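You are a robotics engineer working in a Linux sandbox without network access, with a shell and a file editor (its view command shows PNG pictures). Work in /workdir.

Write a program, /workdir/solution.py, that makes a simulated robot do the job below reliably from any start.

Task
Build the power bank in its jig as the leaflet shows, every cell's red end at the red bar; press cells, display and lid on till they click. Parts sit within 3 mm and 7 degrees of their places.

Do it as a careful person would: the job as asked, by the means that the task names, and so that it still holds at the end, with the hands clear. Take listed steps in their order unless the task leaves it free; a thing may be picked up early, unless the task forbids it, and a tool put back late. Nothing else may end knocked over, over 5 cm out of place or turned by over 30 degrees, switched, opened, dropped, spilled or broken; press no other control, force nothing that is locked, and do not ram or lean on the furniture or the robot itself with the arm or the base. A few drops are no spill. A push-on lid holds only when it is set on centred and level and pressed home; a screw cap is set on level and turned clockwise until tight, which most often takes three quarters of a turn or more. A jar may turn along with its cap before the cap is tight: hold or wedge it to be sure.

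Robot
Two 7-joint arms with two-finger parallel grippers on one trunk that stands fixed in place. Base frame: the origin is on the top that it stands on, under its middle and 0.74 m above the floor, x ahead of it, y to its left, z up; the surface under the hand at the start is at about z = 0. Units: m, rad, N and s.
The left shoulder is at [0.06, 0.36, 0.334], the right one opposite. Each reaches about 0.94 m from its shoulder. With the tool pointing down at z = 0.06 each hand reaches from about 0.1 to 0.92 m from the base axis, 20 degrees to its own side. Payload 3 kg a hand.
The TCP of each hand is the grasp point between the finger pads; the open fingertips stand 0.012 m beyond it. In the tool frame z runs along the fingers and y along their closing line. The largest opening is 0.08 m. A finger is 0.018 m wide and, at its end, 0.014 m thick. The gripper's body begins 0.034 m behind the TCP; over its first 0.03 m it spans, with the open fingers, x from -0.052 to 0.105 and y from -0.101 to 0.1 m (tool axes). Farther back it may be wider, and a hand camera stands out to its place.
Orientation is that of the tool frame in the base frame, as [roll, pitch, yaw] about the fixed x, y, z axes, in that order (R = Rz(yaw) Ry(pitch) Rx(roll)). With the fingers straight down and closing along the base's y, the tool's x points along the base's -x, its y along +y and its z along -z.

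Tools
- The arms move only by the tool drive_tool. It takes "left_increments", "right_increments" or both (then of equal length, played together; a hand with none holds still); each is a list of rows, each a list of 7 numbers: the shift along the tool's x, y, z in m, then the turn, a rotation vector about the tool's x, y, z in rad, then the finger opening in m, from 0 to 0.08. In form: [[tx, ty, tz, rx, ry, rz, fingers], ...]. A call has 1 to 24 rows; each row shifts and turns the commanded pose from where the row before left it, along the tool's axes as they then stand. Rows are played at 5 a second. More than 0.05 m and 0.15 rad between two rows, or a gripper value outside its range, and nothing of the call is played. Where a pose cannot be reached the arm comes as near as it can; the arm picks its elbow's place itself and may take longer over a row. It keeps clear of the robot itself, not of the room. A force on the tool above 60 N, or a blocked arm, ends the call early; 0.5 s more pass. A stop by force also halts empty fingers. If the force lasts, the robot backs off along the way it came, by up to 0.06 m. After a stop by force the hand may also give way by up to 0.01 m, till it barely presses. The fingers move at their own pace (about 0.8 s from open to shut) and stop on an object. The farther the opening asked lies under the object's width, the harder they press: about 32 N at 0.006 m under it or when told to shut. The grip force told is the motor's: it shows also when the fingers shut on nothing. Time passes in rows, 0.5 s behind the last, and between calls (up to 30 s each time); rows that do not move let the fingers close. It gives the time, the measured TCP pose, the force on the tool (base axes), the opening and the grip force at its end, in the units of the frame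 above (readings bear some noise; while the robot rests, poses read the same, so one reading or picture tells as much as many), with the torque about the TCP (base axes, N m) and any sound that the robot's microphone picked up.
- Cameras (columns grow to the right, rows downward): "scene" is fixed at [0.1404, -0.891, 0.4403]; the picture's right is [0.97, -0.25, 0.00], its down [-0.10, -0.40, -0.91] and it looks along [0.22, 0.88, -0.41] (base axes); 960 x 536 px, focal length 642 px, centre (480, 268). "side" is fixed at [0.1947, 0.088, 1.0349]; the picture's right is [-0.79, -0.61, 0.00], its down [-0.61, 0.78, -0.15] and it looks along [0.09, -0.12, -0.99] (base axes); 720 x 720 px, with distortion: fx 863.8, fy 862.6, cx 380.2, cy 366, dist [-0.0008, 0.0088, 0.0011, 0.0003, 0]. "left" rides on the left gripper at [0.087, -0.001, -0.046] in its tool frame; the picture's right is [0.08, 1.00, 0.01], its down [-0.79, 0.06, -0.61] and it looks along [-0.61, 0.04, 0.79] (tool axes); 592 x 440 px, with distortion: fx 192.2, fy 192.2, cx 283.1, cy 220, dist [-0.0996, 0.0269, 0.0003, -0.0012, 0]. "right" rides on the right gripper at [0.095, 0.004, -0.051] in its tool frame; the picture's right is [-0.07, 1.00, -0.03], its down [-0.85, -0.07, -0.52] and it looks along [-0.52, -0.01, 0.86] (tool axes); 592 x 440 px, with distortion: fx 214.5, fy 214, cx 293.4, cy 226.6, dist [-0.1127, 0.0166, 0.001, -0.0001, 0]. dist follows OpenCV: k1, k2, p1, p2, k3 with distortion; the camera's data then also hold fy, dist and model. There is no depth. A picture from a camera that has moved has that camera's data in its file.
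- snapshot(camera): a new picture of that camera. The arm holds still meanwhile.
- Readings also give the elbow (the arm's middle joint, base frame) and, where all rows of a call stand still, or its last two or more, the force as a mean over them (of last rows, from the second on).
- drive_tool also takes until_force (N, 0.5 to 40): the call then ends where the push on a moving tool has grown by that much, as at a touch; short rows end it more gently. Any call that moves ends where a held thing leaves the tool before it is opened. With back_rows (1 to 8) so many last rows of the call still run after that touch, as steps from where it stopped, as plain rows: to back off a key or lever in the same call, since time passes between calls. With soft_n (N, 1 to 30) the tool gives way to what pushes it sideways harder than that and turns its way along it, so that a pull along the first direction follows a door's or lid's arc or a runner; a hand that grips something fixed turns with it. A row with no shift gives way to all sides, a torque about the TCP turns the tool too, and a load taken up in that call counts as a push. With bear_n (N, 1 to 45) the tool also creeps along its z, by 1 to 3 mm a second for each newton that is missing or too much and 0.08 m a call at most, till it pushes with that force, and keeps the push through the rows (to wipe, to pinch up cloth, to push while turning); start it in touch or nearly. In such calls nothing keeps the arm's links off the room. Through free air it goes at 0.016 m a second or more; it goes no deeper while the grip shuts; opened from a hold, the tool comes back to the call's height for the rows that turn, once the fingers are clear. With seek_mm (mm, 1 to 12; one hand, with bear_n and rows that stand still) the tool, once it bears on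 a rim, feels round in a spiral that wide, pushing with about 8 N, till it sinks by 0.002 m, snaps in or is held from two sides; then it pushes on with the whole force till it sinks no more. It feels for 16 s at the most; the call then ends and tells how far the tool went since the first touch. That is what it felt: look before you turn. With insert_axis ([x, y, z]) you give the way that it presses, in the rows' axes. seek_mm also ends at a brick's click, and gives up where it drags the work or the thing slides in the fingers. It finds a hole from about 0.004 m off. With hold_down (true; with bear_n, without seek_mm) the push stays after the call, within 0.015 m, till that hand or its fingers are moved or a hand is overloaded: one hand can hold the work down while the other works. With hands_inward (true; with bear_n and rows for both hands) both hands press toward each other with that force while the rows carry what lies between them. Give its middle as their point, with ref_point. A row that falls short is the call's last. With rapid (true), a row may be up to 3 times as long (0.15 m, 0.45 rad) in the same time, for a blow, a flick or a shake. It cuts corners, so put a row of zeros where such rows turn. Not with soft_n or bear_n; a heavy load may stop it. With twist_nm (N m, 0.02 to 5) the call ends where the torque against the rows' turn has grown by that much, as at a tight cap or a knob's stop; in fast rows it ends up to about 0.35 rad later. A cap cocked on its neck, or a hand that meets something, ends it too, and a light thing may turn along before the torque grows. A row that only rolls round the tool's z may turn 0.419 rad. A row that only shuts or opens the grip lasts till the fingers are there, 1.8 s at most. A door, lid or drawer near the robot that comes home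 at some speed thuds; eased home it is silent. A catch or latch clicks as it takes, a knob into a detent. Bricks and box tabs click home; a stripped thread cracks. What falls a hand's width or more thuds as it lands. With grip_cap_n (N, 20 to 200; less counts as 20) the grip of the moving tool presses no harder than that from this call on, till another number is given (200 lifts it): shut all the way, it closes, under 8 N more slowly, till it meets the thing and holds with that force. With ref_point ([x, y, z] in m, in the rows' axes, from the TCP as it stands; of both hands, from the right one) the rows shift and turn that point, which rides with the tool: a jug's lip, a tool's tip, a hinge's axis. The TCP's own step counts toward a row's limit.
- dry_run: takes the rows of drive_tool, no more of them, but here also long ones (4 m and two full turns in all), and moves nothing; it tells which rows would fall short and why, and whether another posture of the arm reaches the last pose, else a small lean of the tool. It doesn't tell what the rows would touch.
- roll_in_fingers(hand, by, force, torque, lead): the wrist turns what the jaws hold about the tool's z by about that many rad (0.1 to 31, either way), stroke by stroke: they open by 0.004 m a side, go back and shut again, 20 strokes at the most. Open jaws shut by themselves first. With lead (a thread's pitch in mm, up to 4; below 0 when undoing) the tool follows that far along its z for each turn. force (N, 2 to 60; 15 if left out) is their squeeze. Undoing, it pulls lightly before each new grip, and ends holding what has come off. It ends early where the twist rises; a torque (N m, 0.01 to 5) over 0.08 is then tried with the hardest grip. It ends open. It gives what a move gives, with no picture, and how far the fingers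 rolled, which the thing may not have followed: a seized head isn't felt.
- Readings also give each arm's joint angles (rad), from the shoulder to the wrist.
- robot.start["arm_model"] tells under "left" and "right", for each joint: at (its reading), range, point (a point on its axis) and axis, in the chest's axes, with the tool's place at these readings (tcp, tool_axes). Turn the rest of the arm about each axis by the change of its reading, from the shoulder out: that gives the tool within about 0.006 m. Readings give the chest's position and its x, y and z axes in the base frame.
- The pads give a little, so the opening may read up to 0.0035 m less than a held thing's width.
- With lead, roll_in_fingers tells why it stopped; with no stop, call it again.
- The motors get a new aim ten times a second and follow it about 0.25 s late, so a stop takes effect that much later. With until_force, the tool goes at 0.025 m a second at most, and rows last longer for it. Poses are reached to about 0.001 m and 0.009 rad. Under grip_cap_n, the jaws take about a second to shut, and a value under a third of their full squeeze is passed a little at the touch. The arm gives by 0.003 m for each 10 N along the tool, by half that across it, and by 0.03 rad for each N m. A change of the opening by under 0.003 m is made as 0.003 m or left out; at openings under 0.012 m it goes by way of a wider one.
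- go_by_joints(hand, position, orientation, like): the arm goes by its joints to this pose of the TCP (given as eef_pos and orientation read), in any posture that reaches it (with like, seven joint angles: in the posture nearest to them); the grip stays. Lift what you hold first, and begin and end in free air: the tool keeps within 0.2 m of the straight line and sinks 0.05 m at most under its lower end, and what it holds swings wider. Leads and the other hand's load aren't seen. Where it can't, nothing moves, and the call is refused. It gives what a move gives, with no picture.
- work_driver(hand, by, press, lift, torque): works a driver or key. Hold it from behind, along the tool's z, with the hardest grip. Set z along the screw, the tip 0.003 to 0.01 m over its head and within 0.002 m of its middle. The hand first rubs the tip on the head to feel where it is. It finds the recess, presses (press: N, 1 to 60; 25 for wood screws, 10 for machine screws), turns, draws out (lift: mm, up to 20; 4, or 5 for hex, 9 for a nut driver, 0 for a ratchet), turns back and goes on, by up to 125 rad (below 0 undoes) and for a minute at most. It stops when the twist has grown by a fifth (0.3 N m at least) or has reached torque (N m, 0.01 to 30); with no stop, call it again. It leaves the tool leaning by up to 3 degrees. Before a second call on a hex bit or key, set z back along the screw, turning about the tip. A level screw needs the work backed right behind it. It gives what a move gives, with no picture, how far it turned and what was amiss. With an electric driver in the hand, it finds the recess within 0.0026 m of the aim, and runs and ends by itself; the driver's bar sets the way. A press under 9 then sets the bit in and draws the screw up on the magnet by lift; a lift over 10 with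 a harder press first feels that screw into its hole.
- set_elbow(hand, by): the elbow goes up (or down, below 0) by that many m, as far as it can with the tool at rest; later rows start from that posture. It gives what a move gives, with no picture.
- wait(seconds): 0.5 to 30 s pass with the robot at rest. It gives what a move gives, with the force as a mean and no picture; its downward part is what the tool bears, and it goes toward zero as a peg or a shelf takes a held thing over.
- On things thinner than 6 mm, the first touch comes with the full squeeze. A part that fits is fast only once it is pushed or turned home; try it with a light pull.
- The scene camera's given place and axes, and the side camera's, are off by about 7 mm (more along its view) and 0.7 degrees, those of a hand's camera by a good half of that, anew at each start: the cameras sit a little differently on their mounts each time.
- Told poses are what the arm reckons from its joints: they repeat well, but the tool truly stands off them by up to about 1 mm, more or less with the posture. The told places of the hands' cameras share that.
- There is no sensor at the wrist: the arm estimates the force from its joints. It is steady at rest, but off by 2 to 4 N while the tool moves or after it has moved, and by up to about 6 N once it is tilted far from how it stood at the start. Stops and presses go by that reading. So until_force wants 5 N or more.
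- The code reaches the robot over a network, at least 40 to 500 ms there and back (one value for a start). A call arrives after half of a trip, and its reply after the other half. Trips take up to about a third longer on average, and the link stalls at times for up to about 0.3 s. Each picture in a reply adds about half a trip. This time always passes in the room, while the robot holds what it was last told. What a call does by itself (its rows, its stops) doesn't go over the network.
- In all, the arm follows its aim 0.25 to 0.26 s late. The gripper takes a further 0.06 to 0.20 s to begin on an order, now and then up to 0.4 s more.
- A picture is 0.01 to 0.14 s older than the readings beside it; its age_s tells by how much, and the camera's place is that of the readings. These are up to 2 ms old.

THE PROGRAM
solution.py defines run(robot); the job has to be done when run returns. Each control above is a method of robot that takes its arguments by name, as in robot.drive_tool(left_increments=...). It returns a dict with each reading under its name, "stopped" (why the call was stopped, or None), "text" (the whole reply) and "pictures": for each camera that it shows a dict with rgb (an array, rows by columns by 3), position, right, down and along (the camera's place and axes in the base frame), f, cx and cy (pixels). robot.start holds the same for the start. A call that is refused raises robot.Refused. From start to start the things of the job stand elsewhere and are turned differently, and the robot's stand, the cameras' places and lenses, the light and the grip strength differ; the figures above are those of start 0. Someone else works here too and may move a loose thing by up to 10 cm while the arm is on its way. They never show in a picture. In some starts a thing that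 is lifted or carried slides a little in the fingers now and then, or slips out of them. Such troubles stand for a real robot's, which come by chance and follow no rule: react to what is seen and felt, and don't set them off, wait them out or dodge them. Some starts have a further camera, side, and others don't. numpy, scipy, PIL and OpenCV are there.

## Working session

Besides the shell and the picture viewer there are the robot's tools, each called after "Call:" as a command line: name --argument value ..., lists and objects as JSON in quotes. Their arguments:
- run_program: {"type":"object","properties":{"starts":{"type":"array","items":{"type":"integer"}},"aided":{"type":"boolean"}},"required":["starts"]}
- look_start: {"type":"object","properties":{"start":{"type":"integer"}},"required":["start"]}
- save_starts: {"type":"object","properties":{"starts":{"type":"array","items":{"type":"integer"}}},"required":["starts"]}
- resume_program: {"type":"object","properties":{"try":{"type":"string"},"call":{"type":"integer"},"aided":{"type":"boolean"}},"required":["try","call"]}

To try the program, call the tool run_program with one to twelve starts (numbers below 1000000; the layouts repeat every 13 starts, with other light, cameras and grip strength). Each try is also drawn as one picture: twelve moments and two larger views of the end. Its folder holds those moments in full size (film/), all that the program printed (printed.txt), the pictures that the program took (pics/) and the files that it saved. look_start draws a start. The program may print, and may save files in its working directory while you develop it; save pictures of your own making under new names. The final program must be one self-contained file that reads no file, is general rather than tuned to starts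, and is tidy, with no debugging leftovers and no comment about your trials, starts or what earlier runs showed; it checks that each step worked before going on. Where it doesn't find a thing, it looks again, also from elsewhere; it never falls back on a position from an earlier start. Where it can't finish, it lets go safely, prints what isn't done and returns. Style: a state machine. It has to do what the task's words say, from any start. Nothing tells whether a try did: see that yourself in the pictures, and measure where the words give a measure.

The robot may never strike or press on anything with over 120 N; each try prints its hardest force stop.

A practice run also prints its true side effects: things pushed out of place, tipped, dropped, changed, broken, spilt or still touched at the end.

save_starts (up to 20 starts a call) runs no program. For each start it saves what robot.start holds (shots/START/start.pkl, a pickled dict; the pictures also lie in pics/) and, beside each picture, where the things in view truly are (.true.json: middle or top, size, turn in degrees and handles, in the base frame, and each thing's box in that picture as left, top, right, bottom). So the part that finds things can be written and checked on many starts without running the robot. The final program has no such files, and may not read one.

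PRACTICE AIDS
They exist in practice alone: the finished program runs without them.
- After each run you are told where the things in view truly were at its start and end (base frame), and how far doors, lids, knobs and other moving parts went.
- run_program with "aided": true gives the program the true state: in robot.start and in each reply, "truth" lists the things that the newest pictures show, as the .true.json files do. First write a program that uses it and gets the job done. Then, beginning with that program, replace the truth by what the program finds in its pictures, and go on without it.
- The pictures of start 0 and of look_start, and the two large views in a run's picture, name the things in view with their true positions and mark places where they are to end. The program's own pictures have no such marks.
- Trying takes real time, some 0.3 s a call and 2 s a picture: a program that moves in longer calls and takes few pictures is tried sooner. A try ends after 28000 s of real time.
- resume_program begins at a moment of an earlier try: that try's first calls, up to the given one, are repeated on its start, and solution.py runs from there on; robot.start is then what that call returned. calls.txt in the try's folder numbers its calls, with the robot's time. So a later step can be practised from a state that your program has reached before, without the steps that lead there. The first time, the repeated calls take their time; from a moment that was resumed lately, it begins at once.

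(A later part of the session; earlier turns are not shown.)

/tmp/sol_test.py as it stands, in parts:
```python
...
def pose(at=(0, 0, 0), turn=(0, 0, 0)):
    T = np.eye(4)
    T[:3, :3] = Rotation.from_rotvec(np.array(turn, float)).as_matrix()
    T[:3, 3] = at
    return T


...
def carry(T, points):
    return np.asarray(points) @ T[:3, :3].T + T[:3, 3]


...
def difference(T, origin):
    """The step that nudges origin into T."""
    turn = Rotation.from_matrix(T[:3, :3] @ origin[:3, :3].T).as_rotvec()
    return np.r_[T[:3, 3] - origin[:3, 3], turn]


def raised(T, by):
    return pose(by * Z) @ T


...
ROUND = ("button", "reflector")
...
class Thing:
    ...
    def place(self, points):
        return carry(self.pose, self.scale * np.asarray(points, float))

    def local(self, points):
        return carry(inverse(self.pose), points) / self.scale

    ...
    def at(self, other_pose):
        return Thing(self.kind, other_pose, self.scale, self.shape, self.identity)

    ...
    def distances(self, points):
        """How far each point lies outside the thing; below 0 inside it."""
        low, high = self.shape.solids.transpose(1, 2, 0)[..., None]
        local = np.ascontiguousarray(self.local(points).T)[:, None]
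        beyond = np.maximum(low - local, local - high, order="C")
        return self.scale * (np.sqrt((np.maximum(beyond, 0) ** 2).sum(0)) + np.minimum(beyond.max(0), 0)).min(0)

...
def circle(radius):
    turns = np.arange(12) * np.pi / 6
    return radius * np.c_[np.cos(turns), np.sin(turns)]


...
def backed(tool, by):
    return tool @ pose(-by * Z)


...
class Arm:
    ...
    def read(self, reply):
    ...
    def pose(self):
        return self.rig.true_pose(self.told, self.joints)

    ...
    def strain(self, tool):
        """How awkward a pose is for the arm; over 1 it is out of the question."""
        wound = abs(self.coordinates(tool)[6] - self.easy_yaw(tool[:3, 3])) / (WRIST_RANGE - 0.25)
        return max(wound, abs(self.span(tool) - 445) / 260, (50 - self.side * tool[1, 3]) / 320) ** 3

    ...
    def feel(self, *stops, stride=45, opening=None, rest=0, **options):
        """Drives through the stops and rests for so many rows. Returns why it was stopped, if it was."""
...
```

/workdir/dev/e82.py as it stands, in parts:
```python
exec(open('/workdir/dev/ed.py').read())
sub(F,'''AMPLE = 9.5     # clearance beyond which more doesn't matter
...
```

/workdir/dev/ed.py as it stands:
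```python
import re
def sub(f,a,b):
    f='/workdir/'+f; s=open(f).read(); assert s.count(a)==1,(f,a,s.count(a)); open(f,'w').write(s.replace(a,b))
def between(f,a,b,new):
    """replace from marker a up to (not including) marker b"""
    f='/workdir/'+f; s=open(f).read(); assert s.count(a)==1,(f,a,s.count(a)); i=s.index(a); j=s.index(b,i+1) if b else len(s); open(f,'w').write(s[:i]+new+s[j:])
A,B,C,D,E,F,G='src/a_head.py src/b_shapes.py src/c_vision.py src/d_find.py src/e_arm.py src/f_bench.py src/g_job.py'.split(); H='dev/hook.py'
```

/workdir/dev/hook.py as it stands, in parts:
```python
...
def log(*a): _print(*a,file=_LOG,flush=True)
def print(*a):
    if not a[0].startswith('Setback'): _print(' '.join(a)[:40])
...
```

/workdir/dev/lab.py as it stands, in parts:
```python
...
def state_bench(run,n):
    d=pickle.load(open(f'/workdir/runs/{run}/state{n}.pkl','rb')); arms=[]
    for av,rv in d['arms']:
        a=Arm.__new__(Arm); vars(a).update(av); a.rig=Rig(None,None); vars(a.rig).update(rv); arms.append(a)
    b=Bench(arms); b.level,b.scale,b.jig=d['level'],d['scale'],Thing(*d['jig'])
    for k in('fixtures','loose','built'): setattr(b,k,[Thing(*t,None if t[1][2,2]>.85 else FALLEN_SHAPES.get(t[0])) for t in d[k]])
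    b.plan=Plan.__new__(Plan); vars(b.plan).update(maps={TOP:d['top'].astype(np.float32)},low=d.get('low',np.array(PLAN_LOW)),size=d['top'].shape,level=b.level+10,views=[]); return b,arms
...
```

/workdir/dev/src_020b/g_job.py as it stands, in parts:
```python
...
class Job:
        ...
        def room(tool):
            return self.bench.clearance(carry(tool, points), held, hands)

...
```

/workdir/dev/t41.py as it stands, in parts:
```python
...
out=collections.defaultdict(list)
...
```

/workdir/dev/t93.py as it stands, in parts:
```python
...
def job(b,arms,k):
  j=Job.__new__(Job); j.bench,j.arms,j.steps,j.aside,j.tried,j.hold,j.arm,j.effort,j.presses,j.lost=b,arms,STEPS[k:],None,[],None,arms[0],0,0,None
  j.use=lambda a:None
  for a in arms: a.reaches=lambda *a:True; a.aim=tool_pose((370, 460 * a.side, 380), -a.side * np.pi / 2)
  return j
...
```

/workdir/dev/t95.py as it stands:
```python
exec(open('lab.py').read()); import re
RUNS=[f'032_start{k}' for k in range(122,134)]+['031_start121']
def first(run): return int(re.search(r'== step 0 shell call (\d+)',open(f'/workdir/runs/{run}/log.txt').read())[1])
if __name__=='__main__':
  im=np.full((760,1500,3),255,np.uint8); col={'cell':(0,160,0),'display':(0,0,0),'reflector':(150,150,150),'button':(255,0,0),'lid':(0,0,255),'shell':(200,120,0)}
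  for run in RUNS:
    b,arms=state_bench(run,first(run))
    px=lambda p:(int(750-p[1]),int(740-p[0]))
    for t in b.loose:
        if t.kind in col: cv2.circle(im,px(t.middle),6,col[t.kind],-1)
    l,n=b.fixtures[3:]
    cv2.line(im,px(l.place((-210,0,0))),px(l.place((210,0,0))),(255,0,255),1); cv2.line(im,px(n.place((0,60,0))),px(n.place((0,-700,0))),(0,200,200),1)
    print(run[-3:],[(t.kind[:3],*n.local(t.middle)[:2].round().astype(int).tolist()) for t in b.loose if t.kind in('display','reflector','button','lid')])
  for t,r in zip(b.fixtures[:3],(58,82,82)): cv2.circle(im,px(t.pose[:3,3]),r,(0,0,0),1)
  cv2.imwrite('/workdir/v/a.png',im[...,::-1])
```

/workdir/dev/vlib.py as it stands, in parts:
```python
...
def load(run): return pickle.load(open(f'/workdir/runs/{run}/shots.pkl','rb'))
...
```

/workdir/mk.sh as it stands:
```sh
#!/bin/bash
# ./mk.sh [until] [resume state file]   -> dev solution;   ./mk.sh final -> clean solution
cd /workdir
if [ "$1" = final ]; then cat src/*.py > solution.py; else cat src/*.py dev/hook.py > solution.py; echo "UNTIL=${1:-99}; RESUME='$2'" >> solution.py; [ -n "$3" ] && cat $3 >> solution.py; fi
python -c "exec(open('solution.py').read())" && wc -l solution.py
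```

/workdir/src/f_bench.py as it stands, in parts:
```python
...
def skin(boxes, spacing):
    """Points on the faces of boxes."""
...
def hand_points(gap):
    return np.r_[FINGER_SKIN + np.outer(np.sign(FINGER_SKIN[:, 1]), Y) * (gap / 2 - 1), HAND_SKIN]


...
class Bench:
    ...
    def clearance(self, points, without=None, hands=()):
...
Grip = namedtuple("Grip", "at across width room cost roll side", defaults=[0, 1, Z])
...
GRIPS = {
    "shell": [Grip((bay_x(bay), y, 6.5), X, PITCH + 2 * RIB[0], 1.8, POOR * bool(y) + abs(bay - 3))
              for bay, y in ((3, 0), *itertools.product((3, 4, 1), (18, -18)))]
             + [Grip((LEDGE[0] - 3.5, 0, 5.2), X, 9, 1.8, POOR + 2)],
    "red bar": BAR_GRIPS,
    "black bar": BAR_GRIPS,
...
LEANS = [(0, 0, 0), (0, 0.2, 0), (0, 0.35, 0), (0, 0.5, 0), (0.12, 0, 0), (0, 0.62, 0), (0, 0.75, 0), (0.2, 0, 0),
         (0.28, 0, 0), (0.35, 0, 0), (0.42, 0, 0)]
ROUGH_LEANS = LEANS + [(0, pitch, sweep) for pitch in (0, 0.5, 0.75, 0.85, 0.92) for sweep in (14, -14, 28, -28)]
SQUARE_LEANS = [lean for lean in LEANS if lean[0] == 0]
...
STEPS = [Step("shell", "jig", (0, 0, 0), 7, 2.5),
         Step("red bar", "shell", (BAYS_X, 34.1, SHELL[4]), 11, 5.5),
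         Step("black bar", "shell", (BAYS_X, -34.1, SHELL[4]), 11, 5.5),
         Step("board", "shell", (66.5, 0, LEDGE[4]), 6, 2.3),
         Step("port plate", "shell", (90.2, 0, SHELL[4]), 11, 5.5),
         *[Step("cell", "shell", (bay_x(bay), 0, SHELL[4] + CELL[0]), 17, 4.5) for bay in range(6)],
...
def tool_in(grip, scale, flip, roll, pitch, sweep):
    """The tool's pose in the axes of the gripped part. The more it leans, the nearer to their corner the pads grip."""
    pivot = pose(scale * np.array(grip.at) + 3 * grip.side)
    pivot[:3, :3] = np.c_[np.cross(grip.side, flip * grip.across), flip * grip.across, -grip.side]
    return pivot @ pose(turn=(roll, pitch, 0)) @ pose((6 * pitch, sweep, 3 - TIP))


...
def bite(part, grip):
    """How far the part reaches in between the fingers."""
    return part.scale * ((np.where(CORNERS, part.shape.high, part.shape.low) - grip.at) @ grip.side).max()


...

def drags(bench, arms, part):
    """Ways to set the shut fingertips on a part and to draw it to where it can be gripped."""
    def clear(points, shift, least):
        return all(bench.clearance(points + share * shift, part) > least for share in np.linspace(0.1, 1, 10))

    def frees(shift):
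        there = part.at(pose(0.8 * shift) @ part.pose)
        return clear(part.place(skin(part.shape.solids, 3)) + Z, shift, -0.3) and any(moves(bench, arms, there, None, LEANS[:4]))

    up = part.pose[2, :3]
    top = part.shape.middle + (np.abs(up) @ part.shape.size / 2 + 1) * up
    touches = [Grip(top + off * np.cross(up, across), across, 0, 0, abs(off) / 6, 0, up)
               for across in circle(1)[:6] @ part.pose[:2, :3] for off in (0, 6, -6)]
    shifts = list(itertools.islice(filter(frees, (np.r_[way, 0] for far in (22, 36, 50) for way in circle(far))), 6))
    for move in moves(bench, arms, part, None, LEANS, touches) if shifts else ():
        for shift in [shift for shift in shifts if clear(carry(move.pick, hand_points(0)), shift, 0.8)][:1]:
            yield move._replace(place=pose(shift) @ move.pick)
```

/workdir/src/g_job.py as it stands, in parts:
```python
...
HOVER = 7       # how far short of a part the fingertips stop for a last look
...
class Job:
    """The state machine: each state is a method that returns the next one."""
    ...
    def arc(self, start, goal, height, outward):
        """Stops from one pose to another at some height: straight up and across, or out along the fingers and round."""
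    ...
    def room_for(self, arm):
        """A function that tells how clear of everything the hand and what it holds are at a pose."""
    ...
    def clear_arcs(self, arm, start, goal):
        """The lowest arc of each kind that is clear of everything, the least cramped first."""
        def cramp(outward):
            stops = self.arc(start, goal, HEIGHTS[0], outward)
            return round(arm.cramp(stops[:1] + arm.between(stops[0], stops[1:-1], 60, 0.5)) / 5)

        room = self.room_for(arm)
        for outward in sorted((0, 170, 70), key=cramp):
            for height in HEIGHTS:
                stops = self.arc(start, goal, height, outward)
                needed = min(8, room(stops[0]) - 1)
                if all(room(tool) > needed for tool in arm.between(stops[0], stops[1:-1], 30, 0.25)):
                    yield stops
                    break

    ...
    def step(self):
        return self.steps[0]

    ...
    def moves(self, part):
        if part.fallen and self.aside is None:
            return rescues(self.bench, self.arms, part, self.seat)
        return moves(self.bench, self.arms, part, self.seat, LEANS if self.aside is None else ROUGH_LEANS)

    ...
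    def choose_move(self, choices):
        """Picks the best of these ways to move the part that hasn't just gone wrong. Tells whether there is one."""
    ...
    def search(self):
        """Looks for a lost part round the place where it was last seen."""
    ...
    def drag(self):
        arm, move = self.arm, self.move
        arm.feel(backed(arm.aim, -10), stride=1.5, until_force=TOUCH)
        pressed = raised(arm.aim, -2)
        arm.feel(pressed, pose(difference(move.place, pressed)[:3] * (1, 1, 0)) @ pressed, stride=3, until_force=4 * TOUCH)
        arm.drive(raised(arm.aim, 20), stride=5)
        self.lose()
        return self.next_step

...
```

View /workdir/v/a.png

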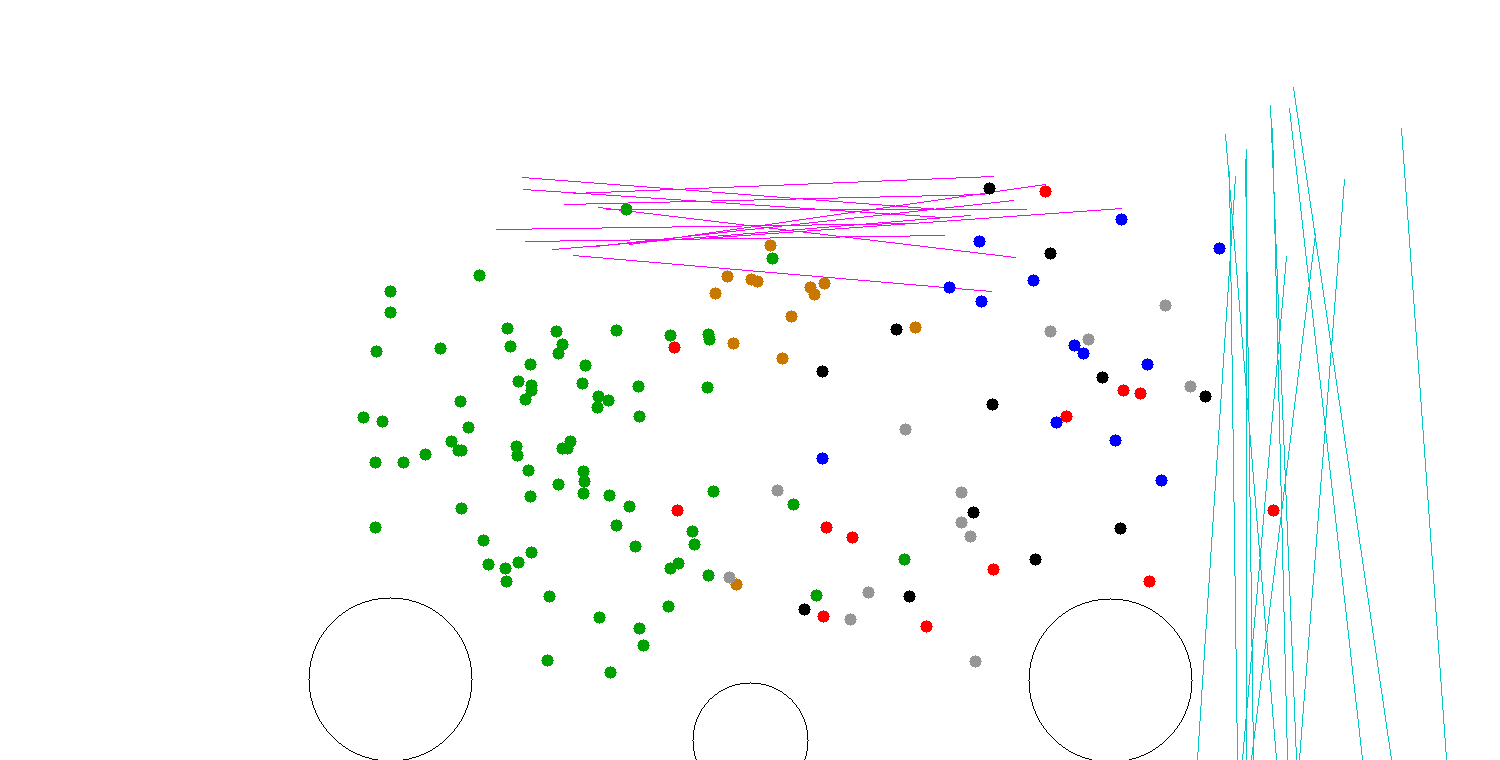

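```bash
cd /workdir/dev; cat > t96.py <<'EOF'
# where near the fixtures is there no plan?  usage: t96.py tag half N [oldtag -> only its failures]
import os; os.environ['OMP_NUM_THREADS']=os.environ['OPENBLAS_NUM_THREADS']='1'
exec(open('t95.py').read().split("if __name__")[0]); exec('def job'+open('t93.py').read().split('def job')[1].split('for run in')[0])
tag,half,N=sys.argv[1],int(sys.argv[2]),int(sys.argv[3]); rng=np.random.default_rng(half+10); out=[]
def steps(run):
  S={}
  for l in open(f'/workdir/runs/{run}/log.txt'):
    if l.startswith('== step'): S[int(l.split()[2])]=int(re.search(r'call (\d+)',l)[1])
  return S
def setup(run,k,xy,yaw):
  b,arms=state_bench(run,steps(run)[k]); part=[t for t in b.loose if t.kind==STEPS[k].kind][0]; b.loose=[part]
  part.pose=pose((*xy,b.level-b.scale*part.shape.low[2]),yaw*Z); return b,arms,part
def plan(b,arms,k):
  j=job(b,arms,k); s=j.next_step
  try:
    while s!=j.approach and s.__name__ in('next_step','make_room'): s=s()
    return 'ok' if j.aside is None and j.width else 'aside' if j.width else 'drag'
  except Setback as e: return 'NONE'
def cases():
  if len(sys.argv)>4:
    yield from [c[:4] for c in pickle.load(open(f'map_{sys.argv[4]}_{half}.pkl','rb')) if c[4]=='NONE']; return
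  n=0
  while n<N:
    c=(RUNS[rng.integers(12)],int(rng.choice([10,12,12,13,14])),(rng.uniform(55,620),rng.uniform(-560,430)),rng.uniform(0,6.3)); b,arms,part=setup(*c)
    q=part.place(skin(part.shape.solids,6)); d=[t.distances(q).min() for t in b.fixtures]; loc=b.fixtures[4].local(part.middle); lf=b.fixtures[3].local(part.middle)
    if min(d[:3])<14 or d[3]<30 or loc[0]>-100 or loc[0]<-900 or loc[1]>70 or (loc[1]>0 and abs(lf[0])<212) or min(d)>120 or b.jig.distances(q).min()<25: continue
    if c[1]==10 and c[2][1]<-200 or c[1]!=10 and c[2][1]>120: continue
    n+=1; yield c
if __name__=='__main__':
 for c in cases():
  b,arms,part=setup(*c); out.append((*c,plan(b,arms,c[1]))); pickle.dump(out,open(f'map_{tag}_{half}.pkl','wb'))
EOF
cat > t97.py <<'EOF'
import sys; A=sys.argv; sys.argv=['','',0,0]; exec(open('t96.py').read().split("if __name__=='__main__':\n for")[0]); import collections
R=[c for h in(0,1) for c in pickle.load(open(f'map_{A[1]}_{h}.pkl','rb'))]; C=collections.defaultdict(collections.Counter)
for c in sorted(R,key=lambda c:(c[2][0]>330,c[2][1])):
    b,arms,part=setup(*c[:4]); q=part.place(skin(part.shape.solids,6)); d,f=min((round(t.distances(q).min()),t.kind) for t in b.fixtures); C[f,part.kind][c[4]]+=1
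    if c[4]=='NONE': print(c[0][-3:],part.kind,np.round(c[2]),round(np.degrees(c[3])%180),f,d,b.fixtures[4].local(part.middle)[:2].round())
for k,v in sorted(C.items()): print(k,dict(v))
EOF
(python t96.py a 0 300 2>e0.txt & python t96.py a 1 300 2>e1.txt; wait; cat e0.txt e1.txt; python t97.py a > map_a.txt; cat map_a.txt)
```

```text
Traceback (most recent call last):
  File "/workdir/dev/t96.py", line 31, in <module>
    b,arms,part=setup(*c); out.append((*c,plan(b,arms,c[1]))); pickle.dump(out,open(f'map_{tag}_{half}.pkl','wb'))
                                          ~~~~^^^^^^^^^^^^^
  File "/workdir/dev/t96.py", line 16, in plan
    while s!=j.approach and s.__name__ in('next_step','make_room'): s=s()
                                                                      ~^^
  File "/workdir/src/g_job.py", line 402, in next_step
    if self.choose_move(self.moves(self.part)):
       ~~~~~~~~~~~~~~~~^^^^^^^^^^^^^^^^^^^^^^^
  File "/workdir/src/g_job.py", line 264, in choose_move
    if not self.went_wrong(move):
           ~~~~~~~~~~~~~~~^^^^^^
  File "/workdir/src/g_job.py", line 258, in went_wrong
    for old in self.missed)
               ^^^^^^^^^^^
AttributeError: 'Job' object has no attribute 'missed'
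Traceback (most recent call last):
  File "/workdir/dev/t96.py", line 31, in <module>
    b,arms,part=setup(*c); out.append((*c,plan(b,arms,c[1]))); pickle.dump(out,open(f'map_{tag}_{half}.pkl','wb'))
                                          ~~~~^^^^^^^^^^^^^
  File "/workdir/dev/t96.py", line 16, in plan
    while s!=j.approach and s.__name__ in('next_step','make_room'): s=s()
                                                                      ~^^
  File "/workdir/src/g_job.py", line 402, in next_step
    if self.choose_move(self.moves(self.part)):
       ~~~~~~~~~~~~~~~~^^^^^^^^^^^^^^^^^^^^^^^
  File "/workdir/src/g_job.py", line 264, in choose_move
    if not self.went_wrong(move):
           ~~~~~~~~~~~~~~~^^^^^^
  File "/workdir/src/g_job.py", line 258, in went_wrong
    for old in self.missed)
               ^^^^^^^^^^^
AttributeError: 'Job' object has no attribute 'missed'Traceback (most recent call last):
  File "/workdir/dev/t97.py", line 2, in <module>
    R=[c for h in(0,1) for c in pickle.load(open(f'map_{A[1]}_{h}.pkl','rb'))]; C=collections.defaultdict(collections.Counter)
                                            ~~~~^^^^^^^^^^^^^^^^^^^^^^^^^^^^
FileNotFoundError: [Errno 2] No such file or directory: 'map_a_0.pkl'
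```

```bash
cd /workdir/dev; sed -i 's/  j.use=lambda a:None/  j.use=lambda a:None; j.missed=[]/' t93.py t69.py; (python t96.py a 0 300 2>e0.txt & python t96.py a 1 300 2>e1.txt; wait; tail -n 3 e0.txt e1.txt; python t97.py a > map_a.txt; cat map_a.txt)
```

```text
Still running in the background as job /tmp/bash_jobs.1000/5329c7c4a8b1 (pid 17832).
```

```bash
cd /workdir/dev; for i in $(seq 55); do [ -f /tmp/bash_jobs.1000/5329c7c4a8b1/rc ] && break; sleep 10; done; cat map_a.txt; python -c "
import pickle
print([len(pickle.load(open(f'map_a_{h}.pkl','rb'))) for h in (0,1)])"
```

```text
131 display [ 181. -388.] 159 foot 34 [-293. -351.]
123 display [ 170. -319.] 121 foot 22 [-204. -303.]
129 display [ 159. -309.] 132 foot 15 [-303. -395.]
129 display [ 145. -282.] 13 foot 21 [-332. -405.]
128 display [  59. -240.] 147 foot 24 [-262. -458.]
128 display [ 85. -53.] 122 trunk 33 [-449. -430.]
130 display [ 88. -40.] 32 trunk 26 [-557. -425.]
122 display [ 82. -35.] 36 trunk 19 [-451. -420.]
125 display [ 87. -34.] 59 trunk 23 [-523. -454.]
130 cell [106. -26.] 85 trunk 19 [-569. -405.]
128 reflector [ 91. -15.] 33 trunk 28 [-487. -424.]
122 display [ 85. -14.] 23 trunk 19 [-471. -416.]
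132 display [ 84. -11.] 45 trunk 14 [-442. -450.]
122 cell [120. -10.] 50 trunk 35 [-475. -382.]
133 display [118.  -4.] 53 trunk 48 [-537. -435.]
124 button [95. -3.] 27 trunk 33 [-532. -445.]
126 display [108.   4.] 77 trunk 38 [-518. -397.]
133 button [92. 10.] 137 trunk 31 [-552. -461.]
133 reflector [90. 10.] 134 trunk 26 [-552. -463.]
127 reflector [111.  15.] 110 trunk 47 [-517. -359.]
124 display [120.  38.] 20 trunk 62 [-573. -418.]
133 display [74. 61.] 142 trunk 24 [-603. -477.]
131 display [ 598. -376.] 9 leaflet 43 [-276.   66.]
129 display [ 614. -312.] 162 leaflet 41 [-235.   55.]
128 reflector [ 580. -182.] 46 leaflet 44 [-313.   63.]
('foot', 'button') {'ok': 37, 'aside': 5}
('foot', 'cell') {'ok': 20, 'aside': 2}
('foot', 'display') {'ok': 52, 'aside': 17, 'NONE': 5, 'drag': 2}
('foot', 'reflector') {'ok': 27, 'aside': 3}
('leaflet', 'button') {'ok': 52}
('leaflet', 'cell') {'ok': 22, 'aside': 1}
('leaflet', 'display') {'ok': 84, 'NONE': 2, 'aside': 4, 'drag': 1}
('leaflet', 'reflector') {'ok': 40, 'aside': 1, 'NONE': 1}
('neighbours', 'button') {'ok': 10}
('neighbours', 'cell') {'ok': 18, 'aside': 4}
('neighbours', 'display') {'ok': 21}
('neighbours', 'reflector') {'ok': 8}
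('trunk', 'button') {'ok': 23, 'aside': 7, 'NONE': 2}
('trunk', 'cell') {'ok': 23, 'aside': 6, 'NONE': 2}
('trunk', 'display') {'ok': 35, 'aside': 20, 'NONE': 10, 'drag': 1}
('trunk', 'reflector') {'ok': 23, 'aside': 6, 'NONE': 3}
[300, 300]
```

```bash
cd /workdir/dev; cat > t98.py <<'EOF'
import sys; A=sys.argv; sys.argv=['','',0,0]; exec(open('t96.py').read().split("if __name__=='__main__':\n for")[0])
R=[c for h in(0,1) for c in pickle.load(open(f'map_{A[1]}_{h}.pkl','rb')) if c[4]=='NONE']
for c in sorted(R,key=lambda c:(c[2][0]>330,c[2][1])):
    b,arms,part=setup(*c[:4]); up=part.pose[2,:3]; top = part.shape.middle + (np.abs(up) @ part.shape.size / 2 + 1) * up; F=[]
    for across,off,(roll,pitch) in itertools.product(circle(1)@part.pose[:2,:3],(0,8,-8),[(r,p) for r in (0,.2,-.2,.42,-.42) for p in (0,.2,-.2,.35,-.35,.45,-.45,.75,-.75,1,-1,1.15,-1.15)]):
        g=Grip(top + off * np.cross(up, across), across, 0, 0, 0, 0, up); tool=part.pose@tool_in(g,part.scale,1,roll,pitch,0)
        if b.clearance(carry(tool,hand_points(0)),part)>.8 and b.clearance(carry(backed(tool,12),hand_points(0)),part)>.8: F.append((round(float(min(a.strain(tool) for a in arms)),1),abs(roll),pitch,abs(off)))
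    print(c[0][-3:],part.kind,np.round(c[2]),len(F),min(F,default=0),sorted({f[1:3] for f in F if f[0]<1})[:7],flush=True)
EOF
python t98.py a
```

```text
131 display [ 181. -388.] 90 (0.5, 0.2, 0.75, 8) [(0.2, 0.75), (0.42, -0.35), (0.42, 0.35)]
123 display [ 170. -319.] 48 (0.5, 0.2, 0.75, 8) [(0.2, 0.75)]
129 display [ 159. -309.] 16 (0.7, 0.2, 0.75, 8) [(0.2, 0.75)]
129 display [ 145. -282.] 31 (0.6, 0.2, 0.75, 8) [(0.2, 0.75)]
128 display [  59. -240.] 31 (0.7, 0, -0.45, 0) [(0, -0.45), (0, -0.35), (0, -0.2), (0.2, -0.35), (0.2, -0.2), (0.2, 0.75), (0.42, -0.2)]
128 display [ 85. -53.] 3 (0.6, 0.2, 0.75, 8) [(0, -0.45), (0.2, 0.75)]
130 display [ 88. -40.] 0 0 []
122 display [ 82. -35.] 0 0 []
125 display [ 87. -34.] 0 0 []
130 cell [106. -26.] 0 0 []
128 reflector [ 91. -15.] 0 0 []
122 display [ 85. -14.] 0 0 []
132 display [ 84. -11.] 0 0 []
122 cell [120. -10.] 1 (0.6, 0, 1, 8) [(0, 1)]
133 display [118.  -4.] 0 0 []
124 button [95. -3.] 0 0 []
126 display [108.   4.] 0 0 []
133 button [92. 10.] 0 0 []
133 reflector [90. 10.] 0 0 []
127 reflector [111.  15.] 0 0 []
124 display [120.  38.] 12 (0.0, 0, -0.45, 8) [(0, -0.45), (0.2, -0.35), (0.2, 0.45), (0.2, 0.75), (0.42, -0.2)]
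133 display [74. 61.] 8 (0.4, 0, -0.45, 8) [(0, -0.45), (0, -0.35), (0, 0.75), (0.2, -0.35), (0.42, -0.2)]
131 display [ 598. -376.] 1 (0.1, 0.42, -0.35, 8) [(0.42, -0.35)]
129 display [ 614. -312.] 5 (0.0, 0, -0.35, 8) [(0, -0.35), (0.42, -0.2)]
128 reflector [ 580. -182.] 1 (0.9, 0.2, 0.75, 0) [(0.2, 0.75)]
```

```bash
cd /workdir && python - <<'EOF'
exec(open('dev/ed.py').read())
sub(F,'''ROUGH_LEANS = LEANS + [(0, pitch, sweep)''','''SKEW_LEANS = LEANS + [(roll, way * pitch, 0) for roll, pitch in ((0.2, 0.35), (0.2, 0.75), (0.42, 0.2)) for way in (1, -1)]
ROUGH_LEANS = SKEW_LEANS + [(0, pitch, sweep)''')
sub(F,'abs(off) / 6, 0, up)','abs(off) / 6, side=up)')
sub(F,'for off in (0, 6, -6)]','for off in (0, 8, -8)]')
sub(F,'for far in (22, 36, 50) for','for far in (22, 36, 50, 75) for')
sub(F,'None, LEANS, touches)','None, SKEW_LEANS, touches)')
EOF
cd dev; (python t96.py b 0 300 a 2>e0.txt & python t96.py b 1 300 a 2>e1.txt; wait; tail -n 3 e0.txt e1.txt; python t97.py b)
```

```text
Still running in the background as job /tmp/bash_jobs.1000/27b252b96d87 (pid 18130).
```

```bash
cat /tmp/bash_jobs.1000/27b252b96d87/stdout
```

```text
==> e0.txt <==

==> e1.txt <==
131 display [ 181. -388.] 159 foot 34 [-293. -351.]
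123 display [ 170. -319.] 121 foot 22 [-204. -303.]
129 display [ 159. -309.] 132 foot 15 [-303. -395.]
128 display [  59. -240.] 147 foot 24 [-262. -458.]
128 display [ 85. -53.] 122 trunk 33 [-449. -430.]
130 display [ 88. -40.] 32 trunk 26 [-557. -425.]
122 display [ 82. -35.] 36 trunk 19 [-451. -420.]
125 display [ 87. -34.] 59 trunk 23 [-523. -454.]
130 cell [106. -26.] 85 trunk 19 [-569. -405.]
128 reflector [ 91. -15.] 33 trunk 28 [-487. -424.]
122 display [ 85. -14.] 23 trunk 19 [-471. -416.]
132 display [ 84. -11.] 45 trunk 14 [-442. -450.]
122 cell [120. -10.] 50 trunk 35 [-475. -382.]
133 display [118.  -4.] 53 trunk 48 [-537. -435.]
124 button [95. -3.] 27 trunk 33 [-532. -445.]
126 display [108.   4.] 77 trunk 38 [-518. -397.]
133 button [92. 10.] 137 trunk 31 [-552. -461.]
133 reflector [90. 10.] 134 trunk 26 [-552. -463.]
127 reflector [111.  15.] 110 trunk 47 [-517. -359.]
124 display [120.  38.] 20 trunk 62 [-573. -418.]
133 display [74. 61.] 142 trunk 24 [-603. -477.]
131 display [ 598. -376.] 9 leaflet 43 [-276.   66.]
129 display [ 614. -312.] 162 leaflet 41 [-235.   55.]
128 reflector [ 580. -182.] 46 leaflet 44 [-313.   63.]
('foot', 'display') {'NONE': 4, 'drag': 1}
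('leaflet', 'display') {'NONE': 2}
('leaflet', 'reflector') {'NONE': 1}
('trunk', 'button') {'NONE': 2}
('trunk', 'cell') {'NONE': 2}
('trunk', 'display') {'NONE': 10}
('trunk', 'reflector') {'NONE': 3}
```

```bash
cd /workdir/dev; cat > t99.py <<'EOF'
import sys; A=sys.argv; sys.argv=['','',0,0]; exec(open('t96.py').read().split("if __name__=='__main__':\n for")[0])
R=[c for h in(0,1) for c in pickle.load(open(f'map_{A[1]}_{h}.pkl','rb')) if c[4]=='NONE']
for c in sorted(R,key=lambda c:(c[2][0]>330,c[2][1])):
    if abs(c[2][1])<36 or -50<c[2][1]<0: continue
    b,arms,part=setup(*c[:4]); j=job(b,arms,c[1]); j.part=part; t0=time.time(); M=list(itertools.islice(drags(b,arms,part),12)); P=list(itertools.islice(moves(b,arms,part,None,ROUGH_LEANS),10))
    def info(m):
        g=backed(m.pick,bite(part,m.grip)+HOVER); room=j.room_for(m.arm)
        return (len(list(j.clear_arcs(m.arm,m.arm.aim,g))),len(list(j.clear_arcs(m.arm,m.pick,m.place))),[round(room(j.arc(g,g,70,o)[0])) for o in (0,70)])
    print(c[0][-3:],part.kind,np.round(c[2]),len(M),len(P),[info(m) for m in M[:3]],[info(m) for m in P[:2]],round(time.time()-t0),flush=True)
EOF
python t99.py b
```

```text
131 display [ 181. -388.] 0 0 [] [] 2
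123 display [ 170. -319.] 0 0 [] [] 2
129 display [ 159. -309.] 0 0 [] [] 2
128 display [  59. -240.] 0 0 [] [] 5
128 display [ 85. -53.] 0 0 [] [] 9
124 display [120.  38.] 0 0 [] [] 7
133 display [74. 61.] 0 0 [] [] 8
131 display [ 598. -376.] 0 0 [] [] 10
129 display [ 614. -312.] 0 0 [] [] 6
128 reflector [ 580. -182.] 0 0 [] [] 106
```

```bash
cd /workdir && python - <<'EOF'
exec(open('dev/ed.py').read())
sub(F,'for off in (0, 8, -8)]','for off in (0, 6, -6)]')
sub(F,'part.shape.size / 2 + 1) * up','part.shape.size / 2 + 5) * up')
sub(G,'arm.feel(backed(arm.aim, -10), stride=1.5','arm.feel(raised(arm.aim, -10), stride=1.5')
EOF
cd dev; sed -i 's/or -50<c\[2\]\[1\]<0/or -50<c[2][1]<0 or c[1]==13/' t99.py; python t99.py b
```

```text
131 display [ 181. -388.] 12 0 [(3, 3, [10, 10]), (3, 3, [10, 10]), (3, 3, [10, 10])] [] 3
123 display [ 170. -319.] 8 0 [(3, 3, [10, 10]), (3, 3, [10, 10]), (3, 3, [10, 10])] [] 2
129 display [ 159. -309.] 2 0 [(2, 3, [5, 10]), (2, 3, [5, 10])] [] 2
128 display [  59. -240.] 12 0 [(2, 3, [7, 10]), (2, 3, [7, 10]), (3, 3, [9, 10])] [] 3
128 display [ 85. -53.] 8 0 [(2, 3, [-7, 10]), (2, 3, [-7, 10]), (2, 3, [-7, 10])] [] 9
124 display [120.  38.] 12 0 [(2, 3, [-2, 10]), (2, 3, [-2, 10]), (2, 3, [2, 10])] [] 7
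133 display [74. 61.] 12 0 [(2, 3, [1, 10]), (2, 3, [1, 10]), (0, 1, [-2, 4])] [] 8
131 display [ 598. -376.] 0 0 [] [] 9
129 display [ 614. -312.] 0 0 [] [] 6
```

```bash
cd /workdir && python - <<'EOF'
exec(open('dev/ed.py').read())
between(F,'def drags(bench',None,'''def drags(bench, arms, part):
    """Ways to set the shut fingertips down on a part and to draw it to where it can be gripped."""
    def clear(points, shift, start, least):
        return all(bench.clearance(points + share * shift, part) > least for share in np.linspace(start, 1, 12))

    def frees(shift):
        there, points = part.at(pose(0.8 * shift) @ part.pose), part.place(skin(part.shape.solids, 3))
        return clear(points + Z, shift, 0.1, -0.3) and any(moves(bench, arms, there, None, LEANS[:4]))

    up = part.pose[2, :3]
    above = part.shape.middle + (np.abs(up) @ part.shape.size / 2 + 5) * up
    touches = [Grip(above + off * np.cross(up, across), across, 0, 0, abs(off) / 6, side=up)
               for across in circle(1)[:1 if part.kind in ROUND and part.upright else 6] @ part.pose[:2, :3] for off in (0, 6, -6)]
    shifts = list(itertools.islice(filter(frees, (np.r_[way, 0] for far in (22, 36, 50, 75) for way in circle(far))), 6))
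    for move in moves(bench, arms, part, None, SKEW_LEANS, touches) if shifts else ():
        hand = carry(move.pick, hand_points(0))
        for shift in [shift for shift in shifts if clear(hand + (1 - part.distances(hand).min()) * Z, shift, 0, 0.8)][:1]:
            yield move._replace(place=pose(shift) @ move.pick)
''')
sub(G,'''                needed = min(8, room(stops[0]) - 1)
                if all(room(tool) > needed for tool in arm.between(stops[0], stops[1:-1], 30, 0.25)):
''','''                needed = np.clip(room(stops[0]), min(0, room(start)), 9) - 1
                if all(room(tool) > needed for tool in [stops[0], *arm.between(stops[0], stops[1:-1], 30, 0.25)]):
''')
EOF
cat > dev/p4.py <<'EOF'
# forced leaning drags / poor shell grips / plate laid aside
def SETUP(job):
    done=set(); nxt=Job.next_step; full=list(SKEW_LEANS)
    GRIPS['shell'][:]=[GRIPS['shell'][_RNG.choice([1,3,6,7,7])]]; log('shell grip',GRIPS['shell'][0].at)
    def next2(j):
        k=j.steps and j.step.kind
        if k in('cell','display','reflector','button','port plate') and k not in done:
            done.add(k); j.aside=None; j.part=next((t for t in j.bench.loose if t.kind==k),None)
            if j.part and k=='port plate':
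                log('== FORCED aside'); return j.make_room
            SKEW_LEANS[:]=full[_RNG.choice([0,3,6,11,13,15]):]
            ok=j.part and j.choose_move(drags(j.bench,j.arms,j.part)); SKEW_LEANS[:]=full
            log('== FORCED drag',k,ok,ok and (j.part.middle,difference(j.move.place,j.move.pick)[:2]))
            if ok: return j.approach
        return nxt(j)
    next2.__name__='next_step'; Job.next_step=next2
EOF
./mk.sh 99 '' dev/p4.py
```

```text
2583 solution.py
```

Call:
run_program --starts '[140,141,142,143,144,145]' --aided true

```text
start 140: the program ran to its end; ended at 1678 s after 1261 calls; force stops 0; side effects: none; picture: runs/033_start140/film.png
truly, at the start (base frame, m): power bank shell middle [0.381, -0.033, 0.004], turned -98.0 degrees; red contact bar middle [0.409, 0.242, 0.005], turned -85.0 degrees; black contact bar middle [0.367, 0.239, 0.005], turned -85.0 degrees; power bank board middle [0.309, -0.19, 0.009], turned -95.0 degrees; port plate middle [0.172, -0.191, 0.007], turned -5.0 degrees; cell strap middle [0.229, -0.225, 0.005], turned -93.0 degrees; lamp reflector middle [0.12, -0.1, -0.002], turned -158.0 degrees; power button middle [0.114, -0.175, -0.001], turned 12.0 degrees; round cell middle [0.289, 0.288, 0.006], turned -85.0 degrees; round cell middle [0.294, 0.234, 0.006], turned -85.0 degrees; round cell middle [0.298, 0.179, 0.006], turned -85.0 degrees; round cell middle [0.216, 0.372, 0.002], turned 127.0 degrees; round cell middle [0.074, 0.198, 0.002], turned -133.0 degrees; round cell middle [0.177, 0.079, 0.002], turned 175.0 degrees; charge display middle [0.486, -0.3, -0.002], turned -82.0 degrees; power bank lid middle [0.3, -0.365, 0.01], turned -25.0 degrees
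truly, at the end (base frame, m): power bank shell middle [0.258, -0.01, 0.013], turned -95.0 degrees; red contact bar middle [0.297, 0.012, 0.012], turned -95.0 degrees; black contact bar middle [0.225, 0.019, 0.012], turned -95.0 degrees; power bank board middle [0.252, -0.079, 0.015], turned -94.0 degrees; port plate middle [0.25, -0.104, 0.014], turned -95.0 degrees; cell strap middle [0.262, 0.017, 0.023], turned -95.0 degrees; lamp reflector middle [0.268, -0.092, 0.017], turned -40.0 degrees; power button middle [0.236, -0.066, 0.022], turned -46.0 degrees; round cell middle [0.26, 0.004, 0.012], turned -95.0 degrees; round cell middle [0.262, 0.028, 0.012], turned -95.0 degrees; round cell middle [0.264, 0.051, 0.012], turned -95.0 degrees; round cell middle [0.255, -0.042, 0.012], turned -95.0 degrees; round cell middle [0.258, -0.019, 0.012], turned -95.0 degrees; round cell middle [0.266, 0.074, 0.012], turned 85.0 degrees; charge display middle [0.261, -0.068, 0.017], turned -96.0 degrees; power bank lid middle [0.258, -0.01, 0.029], turned -95.0 degrees
solution.py:2478: UserWarning: Gimbal lock detected. Setting third angle to zero since it is not possible to uniquely determine all angles.
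  def g(self,*a,**k): return after(f,self,*a,**k)

start 141: the program ran to its end; ended at 1376 s after 1013 calls; force stops 0; side effects: none; picture: runs/033_start141/film.png
truly, at the start (base frame, m): power bank shell middle [0.397, 0.016, 0.005], turned -94.0 degrees; red contact bar middle [0.463, 0.221, 0.006], turned -88.0 degrees; black contact bar middle [0.424, 0.22, 0.006], turned -88.0 degrees; power bank board middle [0.371, -0.157, 0.01], turned -88.0 degrees; port plate middle [0.244, -0.174, 0.008], turned 2.0 degrees; cell strap middle [0.302, -0.204, 0.006], turned -88.0 degrees; lamp reflector middle [0.163, 0.02, -0.001], turned 74.0 degrees; power button middle [0.323, -0.316, 0.001], turned -66.0 degrees; round cell middle [0.449, 0.36, 0.003], turned -162.0 degrees; round cell middle [0.355, 0.219, 0.007], turned -88.0 degrees; round cell middle [0.356, 0.168, 0.007], turned -88.0 degrees; round cell middle [0.29, 0.291, 0.007], turned 5.0 degrees; round cell middle [0.112, 0.11, 0.003], turned -16.0 degrees; round cell middle [0.258, 0.165, 0.007], turned -88.0 degrees; charge display middle [0.362, -0.353, -0.001], turned -120.0 degrees; power bank lid middle [0.453, -0.199, 0.019], turned -88.0 degrees
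truly, at the end (base frame, m): power bank shell middle [0.293, 0.006, 0.013], turned -88.0 degrees; red contact bar middle [0.326, 0.031, 0.012], turned -89.0 degrees; black contact bar middle [0.259, 0.029, 0.012], turned -88.0 degrees; power bank board middle [0.294, -0.06, 0.016], turned -89.0 degrees; port plate middle [0.296, -0.082, 0.014], turned -88.0 degrees; cell strap middle [0.293, 0.03, 0.023], turned -89.0 degrees; lamp reflector middle [0.311, -0.07, 0.017], turned 164.0 degrees; power button middle [0.278, -0.049, 0.022], turned 2.0 degrees; round cell middle [0.292, 0.041, 0.013], turned -89.0 degrees; round cell middle [0.291, 0.063, 0.013], turned -88.0 degrees; round cell middle [0.291, 0.085, 0.013], turned -88.0 degrees; round cell middle [0.293, -0.003, 0.013], turned -89.0 degrees; round cell middle [0.294, -0.024, 0.013], turned -87.0 degrees; round cell middle [0.293, 0.019, 0.013], turned -89.0 degrees; charge display middle [0.302, -0.049, 0.017], turned -89.0 degrees; power bank lid middle [0.293, 0.006, 0.028], turned -88.0 degrees

start 142: the program ran to its end; ended at 1797 s after 1083 calls; force stops 0; side effects: none; picture: runs/033_start142/film.png
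truly, at the start (base frame, m): power bank shell middle [0.424, -0.042, 0.009], turned -93.0 degrees; red contact bar middle [0.398, 0.198, 0.01], turned -81.0 degrees; black contact bar middle [0.359, 0.192, 0.01], turned -81.0 degrees; power bank board middle [0.391, -0.264, 0.014], turned -82.0 degrees; port plate middle [0.267, -0.294, 0.012], turned 8.0 degrees; cell strap middle [0.328, -0.317, 0.01], turned -82.0 degrees; lamp reflector middle [0.353, -0.44, 0.003], turned 93.0 degrees; power button middle [0.171, -0.243, 0.005], turned -107.0 degrees; round cell middle [0.284, 0.233, 0.011], turned -81.0 degrees; round cell middle [0.291, 0.182, 0.011], turned -81.0 degrees; round cell middle [0.234, 0.121, 0.011], turned 91.0 degrees; round cell middle [0.187, 0.218, 0.011], turned -81.0 degrees; round cell middle [0.092, 0.105, 0.007], turned -132.0 degrees; round cell middle [0.18, -0.154, 0.007], turned 156.0 degrees; charge display middle [0.335, -0.242, 0.007], turned 34.0 degrees; power bank lid middle [0.521, -0.372, 0.015], turned 7.0 degrees
truly, at the end (base frame, m): power bank shell middle [0.3, -0.081, 0.017], turned -84.0 degrees; red contact bar middle [0.33, -0.055, 0.016], turned -84.0 degrees; black contact bar middle [0.264, -0.062, 0.016], turned -84.0 degrees; power bank board middle [0.306, -0.146, 0.019], turned -85.0 degrees; port plate middle [0.308, -0.168, 0.018], turned -84.0 degrees; cell strap middle [0.298, -0.058, 0.027], turned -84.0 degrees; lamp reflector middle [0.322, -0.155, 0.021], turned -172.0 degrees; power button middle [0.289, -0.137, 0.026], turned 69.0 degrees; round cell middle [0.294, -0.025, 0.017], turned -84.0 degrees; round cell middle [0.292, -0.003, 0.017], turned -84.0 degrees; round cell middle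 [0.303, -0.111, 0.017], turned -83.0 degrees; round cell middle [0.298, -0.068, 0.017], turned -84.0 degrees; round cell middle [0.301, -0.09, 0.017], turned 96.0 degrees; round cell middle [0.296, -0.046, 0.017], turned -84.0 degrees; charge display middle [0.313, -0.135, 0.021], turned 96.0 degrees; power bank lid middle [0.3, -0.081, 0.032], turned -85.0 degrees

start 143: the program ran to its end; ended at 1508 s after 1037 calls; force stops 0; side effects: none; picture: runs/033_start143/film.png
truly, at the start (base frame, m): power bank shell middle [0.453, -0.061, 0.011], turned -91.0 degrees; red contact bar middle [0.451, 0.163, 0.012], turned -84.0 degrees; black contact bar middle [0.412, 0.158, 0.012], turned -84.0 degrees; power bank board middle [0.391, -0.222, 0.016], turned -84.0 degrees; port plate middle [0.264, -0.249, 0.014], turned 6.0 degrees; cell strap middle [0.325, -0.274, 0.012], turned -84.0 degrees; lamp reflector middle [0.248, -0.212, 0.009], turned 105.0 degrees; power button middle [0.35, -0.374, 0.007], turned 166.0 degrees; round cell middle [0.392, 0.309, 0.009], turned -90.0 degrees; round cell middle [0.343, 0.151, 0.013], turned -84.0 degrees; round cell middle [0.403, 0.039, 0.009], turned 116.0 degrees; round cell middle [0.232, 0.288, 0.009], turned 134.0 degrees; round cell middle [0.245, 0.14, 0.013], turned -84.0 degrees; round cell middle [0.209, 0.057, 0.013], turned 17.0 degrees; charge display middle [0.344, -0.456, 0.005], turned 12.0 degrees; power bank lid middle [0.282, -0.073, 0.022], turned -166.0 degrees
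truly, at the end (base frame, m): power bank shell middle [0.299, -0.066, 0.019], turned -84.0 degrees; red contact bar middle [0.33, -0.039, 0.018], turned -84.0 degrees; black contact bar middle [0.262, -0.046, 0.018], turned -84.0 degrees; power bank board middle [0.306, -0.132, 0.022], turned -83.0 degrees; port plate middle [0.309, -0.155, 0.02], turned -84.0 degrees; cell strap middle [0.296, -0.042, 0.029], turned -83.0 degrees; lamp reflector middle [0.323, -0.14, 0.023], turned -117.0 degrees; power button middle [0.289, -0.123, 0.028], turned 170.0 degrees; round cell middle [0.29, 0.013, 0.019], turned -83.0 degrees; round cell middle [0.292, -0.009, 0.019], turned -84.0 degrees; round cell middle [0.3, -0.075, 0.019], turned -84.0 degrees; round cell middle [0.302, -0.097, 0.019], turned -83.0 degrees; round cell middle [0.297, -0.053, 0.019], turned -84.0 degrees; round cell middle [0.295, -0.031, 0.019], turned -84.0 degrees; charge display middle [0.312, -0.12, 0.023], turned 96.0 degrees; power bank lid middle [0.299, -0.066, 0.035], turned -84.0 degrees

start 144: the program ran to its end; ended at 1637 s after 1390 calls; force stops 0; side effects: none; picture: runs/033_start144/film.png
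truly, at the start (base frame, m): power bank shell middle [0.413, -0.166, 0.006], turned -88.0 degrees; red contact bar middle [0.466, 0.049, 0.007], turned -86.0 degrees; black contact bar middle [0.425, 0.046, 0.007], turned -86.0 degrees; power bank board middle [0.381, -0.331, 0.011], turned -86.0 degrees; port plate middle [0.248, -0.352, 0.009], turned 4.0 degrees; cell strap middle [0.31, -0.382, 0.007], turned -86.0 degrees; lamp reflector middle [0.078, -0.225, 0.0], turned 49.0 degrees; power button middle [0.229, -0.523, 0.002], turned -3.0 degrees; round cell middle [0.255, 0.192, 0.004], turned 142.0 degrees; round cell middle [0.352, 0.042, 0.008], turned -86.0 degrees; round cell middle [0.481, -0.023, 0.008], turned -13.0 degrees; round cell middle [0.144, -0.067, 0.004], turned 138.0 degrees; round cell middle [0.249, 0.036, 0.008], turned -86.0 degrees; round cell middle [0.236, -0.043, 0.008], turned 105.0 degrees; charge display middle [0.228, -0.224, 0.0], turned -178.0 degrees; power bank lid middle [0.491, -0.47, 0.015], turned -6.0 degrees
truly, at the end (base frame, m): power bank shell middle [0.296, -0.172, 0.015], turned -86.0 degrees; red contact bar middle [0.33, -0.145, 0.014], turned -87.0 degrees; black contact bar middle [0.259, -0.15, 0.014], turned -86.0 degrees; power bank board middle [0.301, -0.241, 0.017], turned -86.0 degrees; port plate middle [0.302, -0.265, 0.016], turned -86.0 degrees; cell strap middle [0.294, -0.147, 0.025], turned 93.0 degrees; lamp reflector middle [0.319, -0.25, 0.019], turned 46.0 degrees; power button middle [0.284, -0.23, 0.024], turned 81.0 degrees; round cell middle [0.297, -0.181, 0.014], turned -86.0 degrees; round cell middle [0.291, -0.089, 0.014], turned -87.0 degrees; round cell middle [0.296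, -0.158, 0.014], turned -86.0 degrees; round cell middle [0.294, -0.135, 0.014], turned -86.0 degrees; round cell middle [0.293, -0.112, 0.014], turned -86.0 degrees; round cell middle [0.298, -0.204, 0.014], turned -86.0 degrees; charge display middle [0.308, -0.229, 0.019], turned -86.0 degrees; power bank lid middle [0.296, -0.172, 0.03], turned -87.0 degrees

start 145: the program ran to its end; ended at 2201 s after 1354 calls; force stops 1, the hardest at 60 N; side effects: none; picture: runs/033_start145/film.png
truly, at the start (base frame, m): power bank shell middle [0.463, 0.022, 0.008], turned -101.0 degrees; red contact bar middle [0.515, 0.235, 0.009], turned -94.0 degrees; black contact bar middle [0.477, 0.238, 0.009], turned -94.0 degrees; power bank board middle [0.38, -0.129, 0.012], turned -100.0 degrees; port plate middle [0.256, -0.121, 0.011], turned -10.0 degrees; cell strap middle [0.306, -0.16, 0.009], turned -100.0 degrees; lamp reflector middle [0.408, -0.3, 0.002], turned 50.0 degrees; power button middle [0.124, -0.074, 0.003], turned 153.0 degrees; round cell middle [0.321, 0.386, 0.006], turned -108.0 degrees; round cell middle [0.41, 0.243, 0.01], turned -94.0 degrees; round cell middle [0.407, 0.193, 0.01], turned -94.0 degrees; round cell middle [0.159, 0.243, 0.006], turned 33.0 degrees; round cell middle [0.242, 0.22, 0.008], turned -75.0 degrees; round cell middle [0.214, 0.134, 0.006], turned -150.0 degrees; charge display middle [0.551, -0.24, 0.002], turned 17.0 degrees; power bank lid middle [0.318, -0.308, 0.013], turned 62.0 degrees
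truly, at the end (base frame, m): power bank shell middle [0.33, 0.036, 0.015], turned -94.0 degrees; red contact bar middle [0.364, 0.056, 0.015], turned -94.0 degrees; black contact bar middle [0.299, 0.061, 0.015], turned -94.0 degrees; power bank board middle [0.326, -0.027, 0.018], turned -93.0 degrees; port plate middle [0.325, -0.05, 0.016], turned -94.0 degrees; cell strap middle [0.332, 0.059, 0.025], turned -94.0 degrees; lamp reflector middle [0.341, -0.037, 0.019], turned 133.0 degrees; power button middle [0.312, -0.016, 0.024], turned 135.0 degrees; round cell middle [0.329, 0.028, 0.015], turned -93.0 degrees; round cell middle [0.333, 0.091, 0.015], turned -94.0 degrees; round cell middle [0.335, 0.112, 0.015], turned -94.0 degrees; round cell middle [0.328, 0.007, 0.015], turned -94.0 degrees; round cell middle [0.331, 0.049, 0.015], turned -94.0 degrees; round cell middle [0.332, 0.07, 0.015], turned -94.0 degrees; charge display middle [0.334, -0.017, 0.02], turned 87.0 degrees; power bank lid middle [0.33, 0.036, 0.03], turned -94.0 degrees
```

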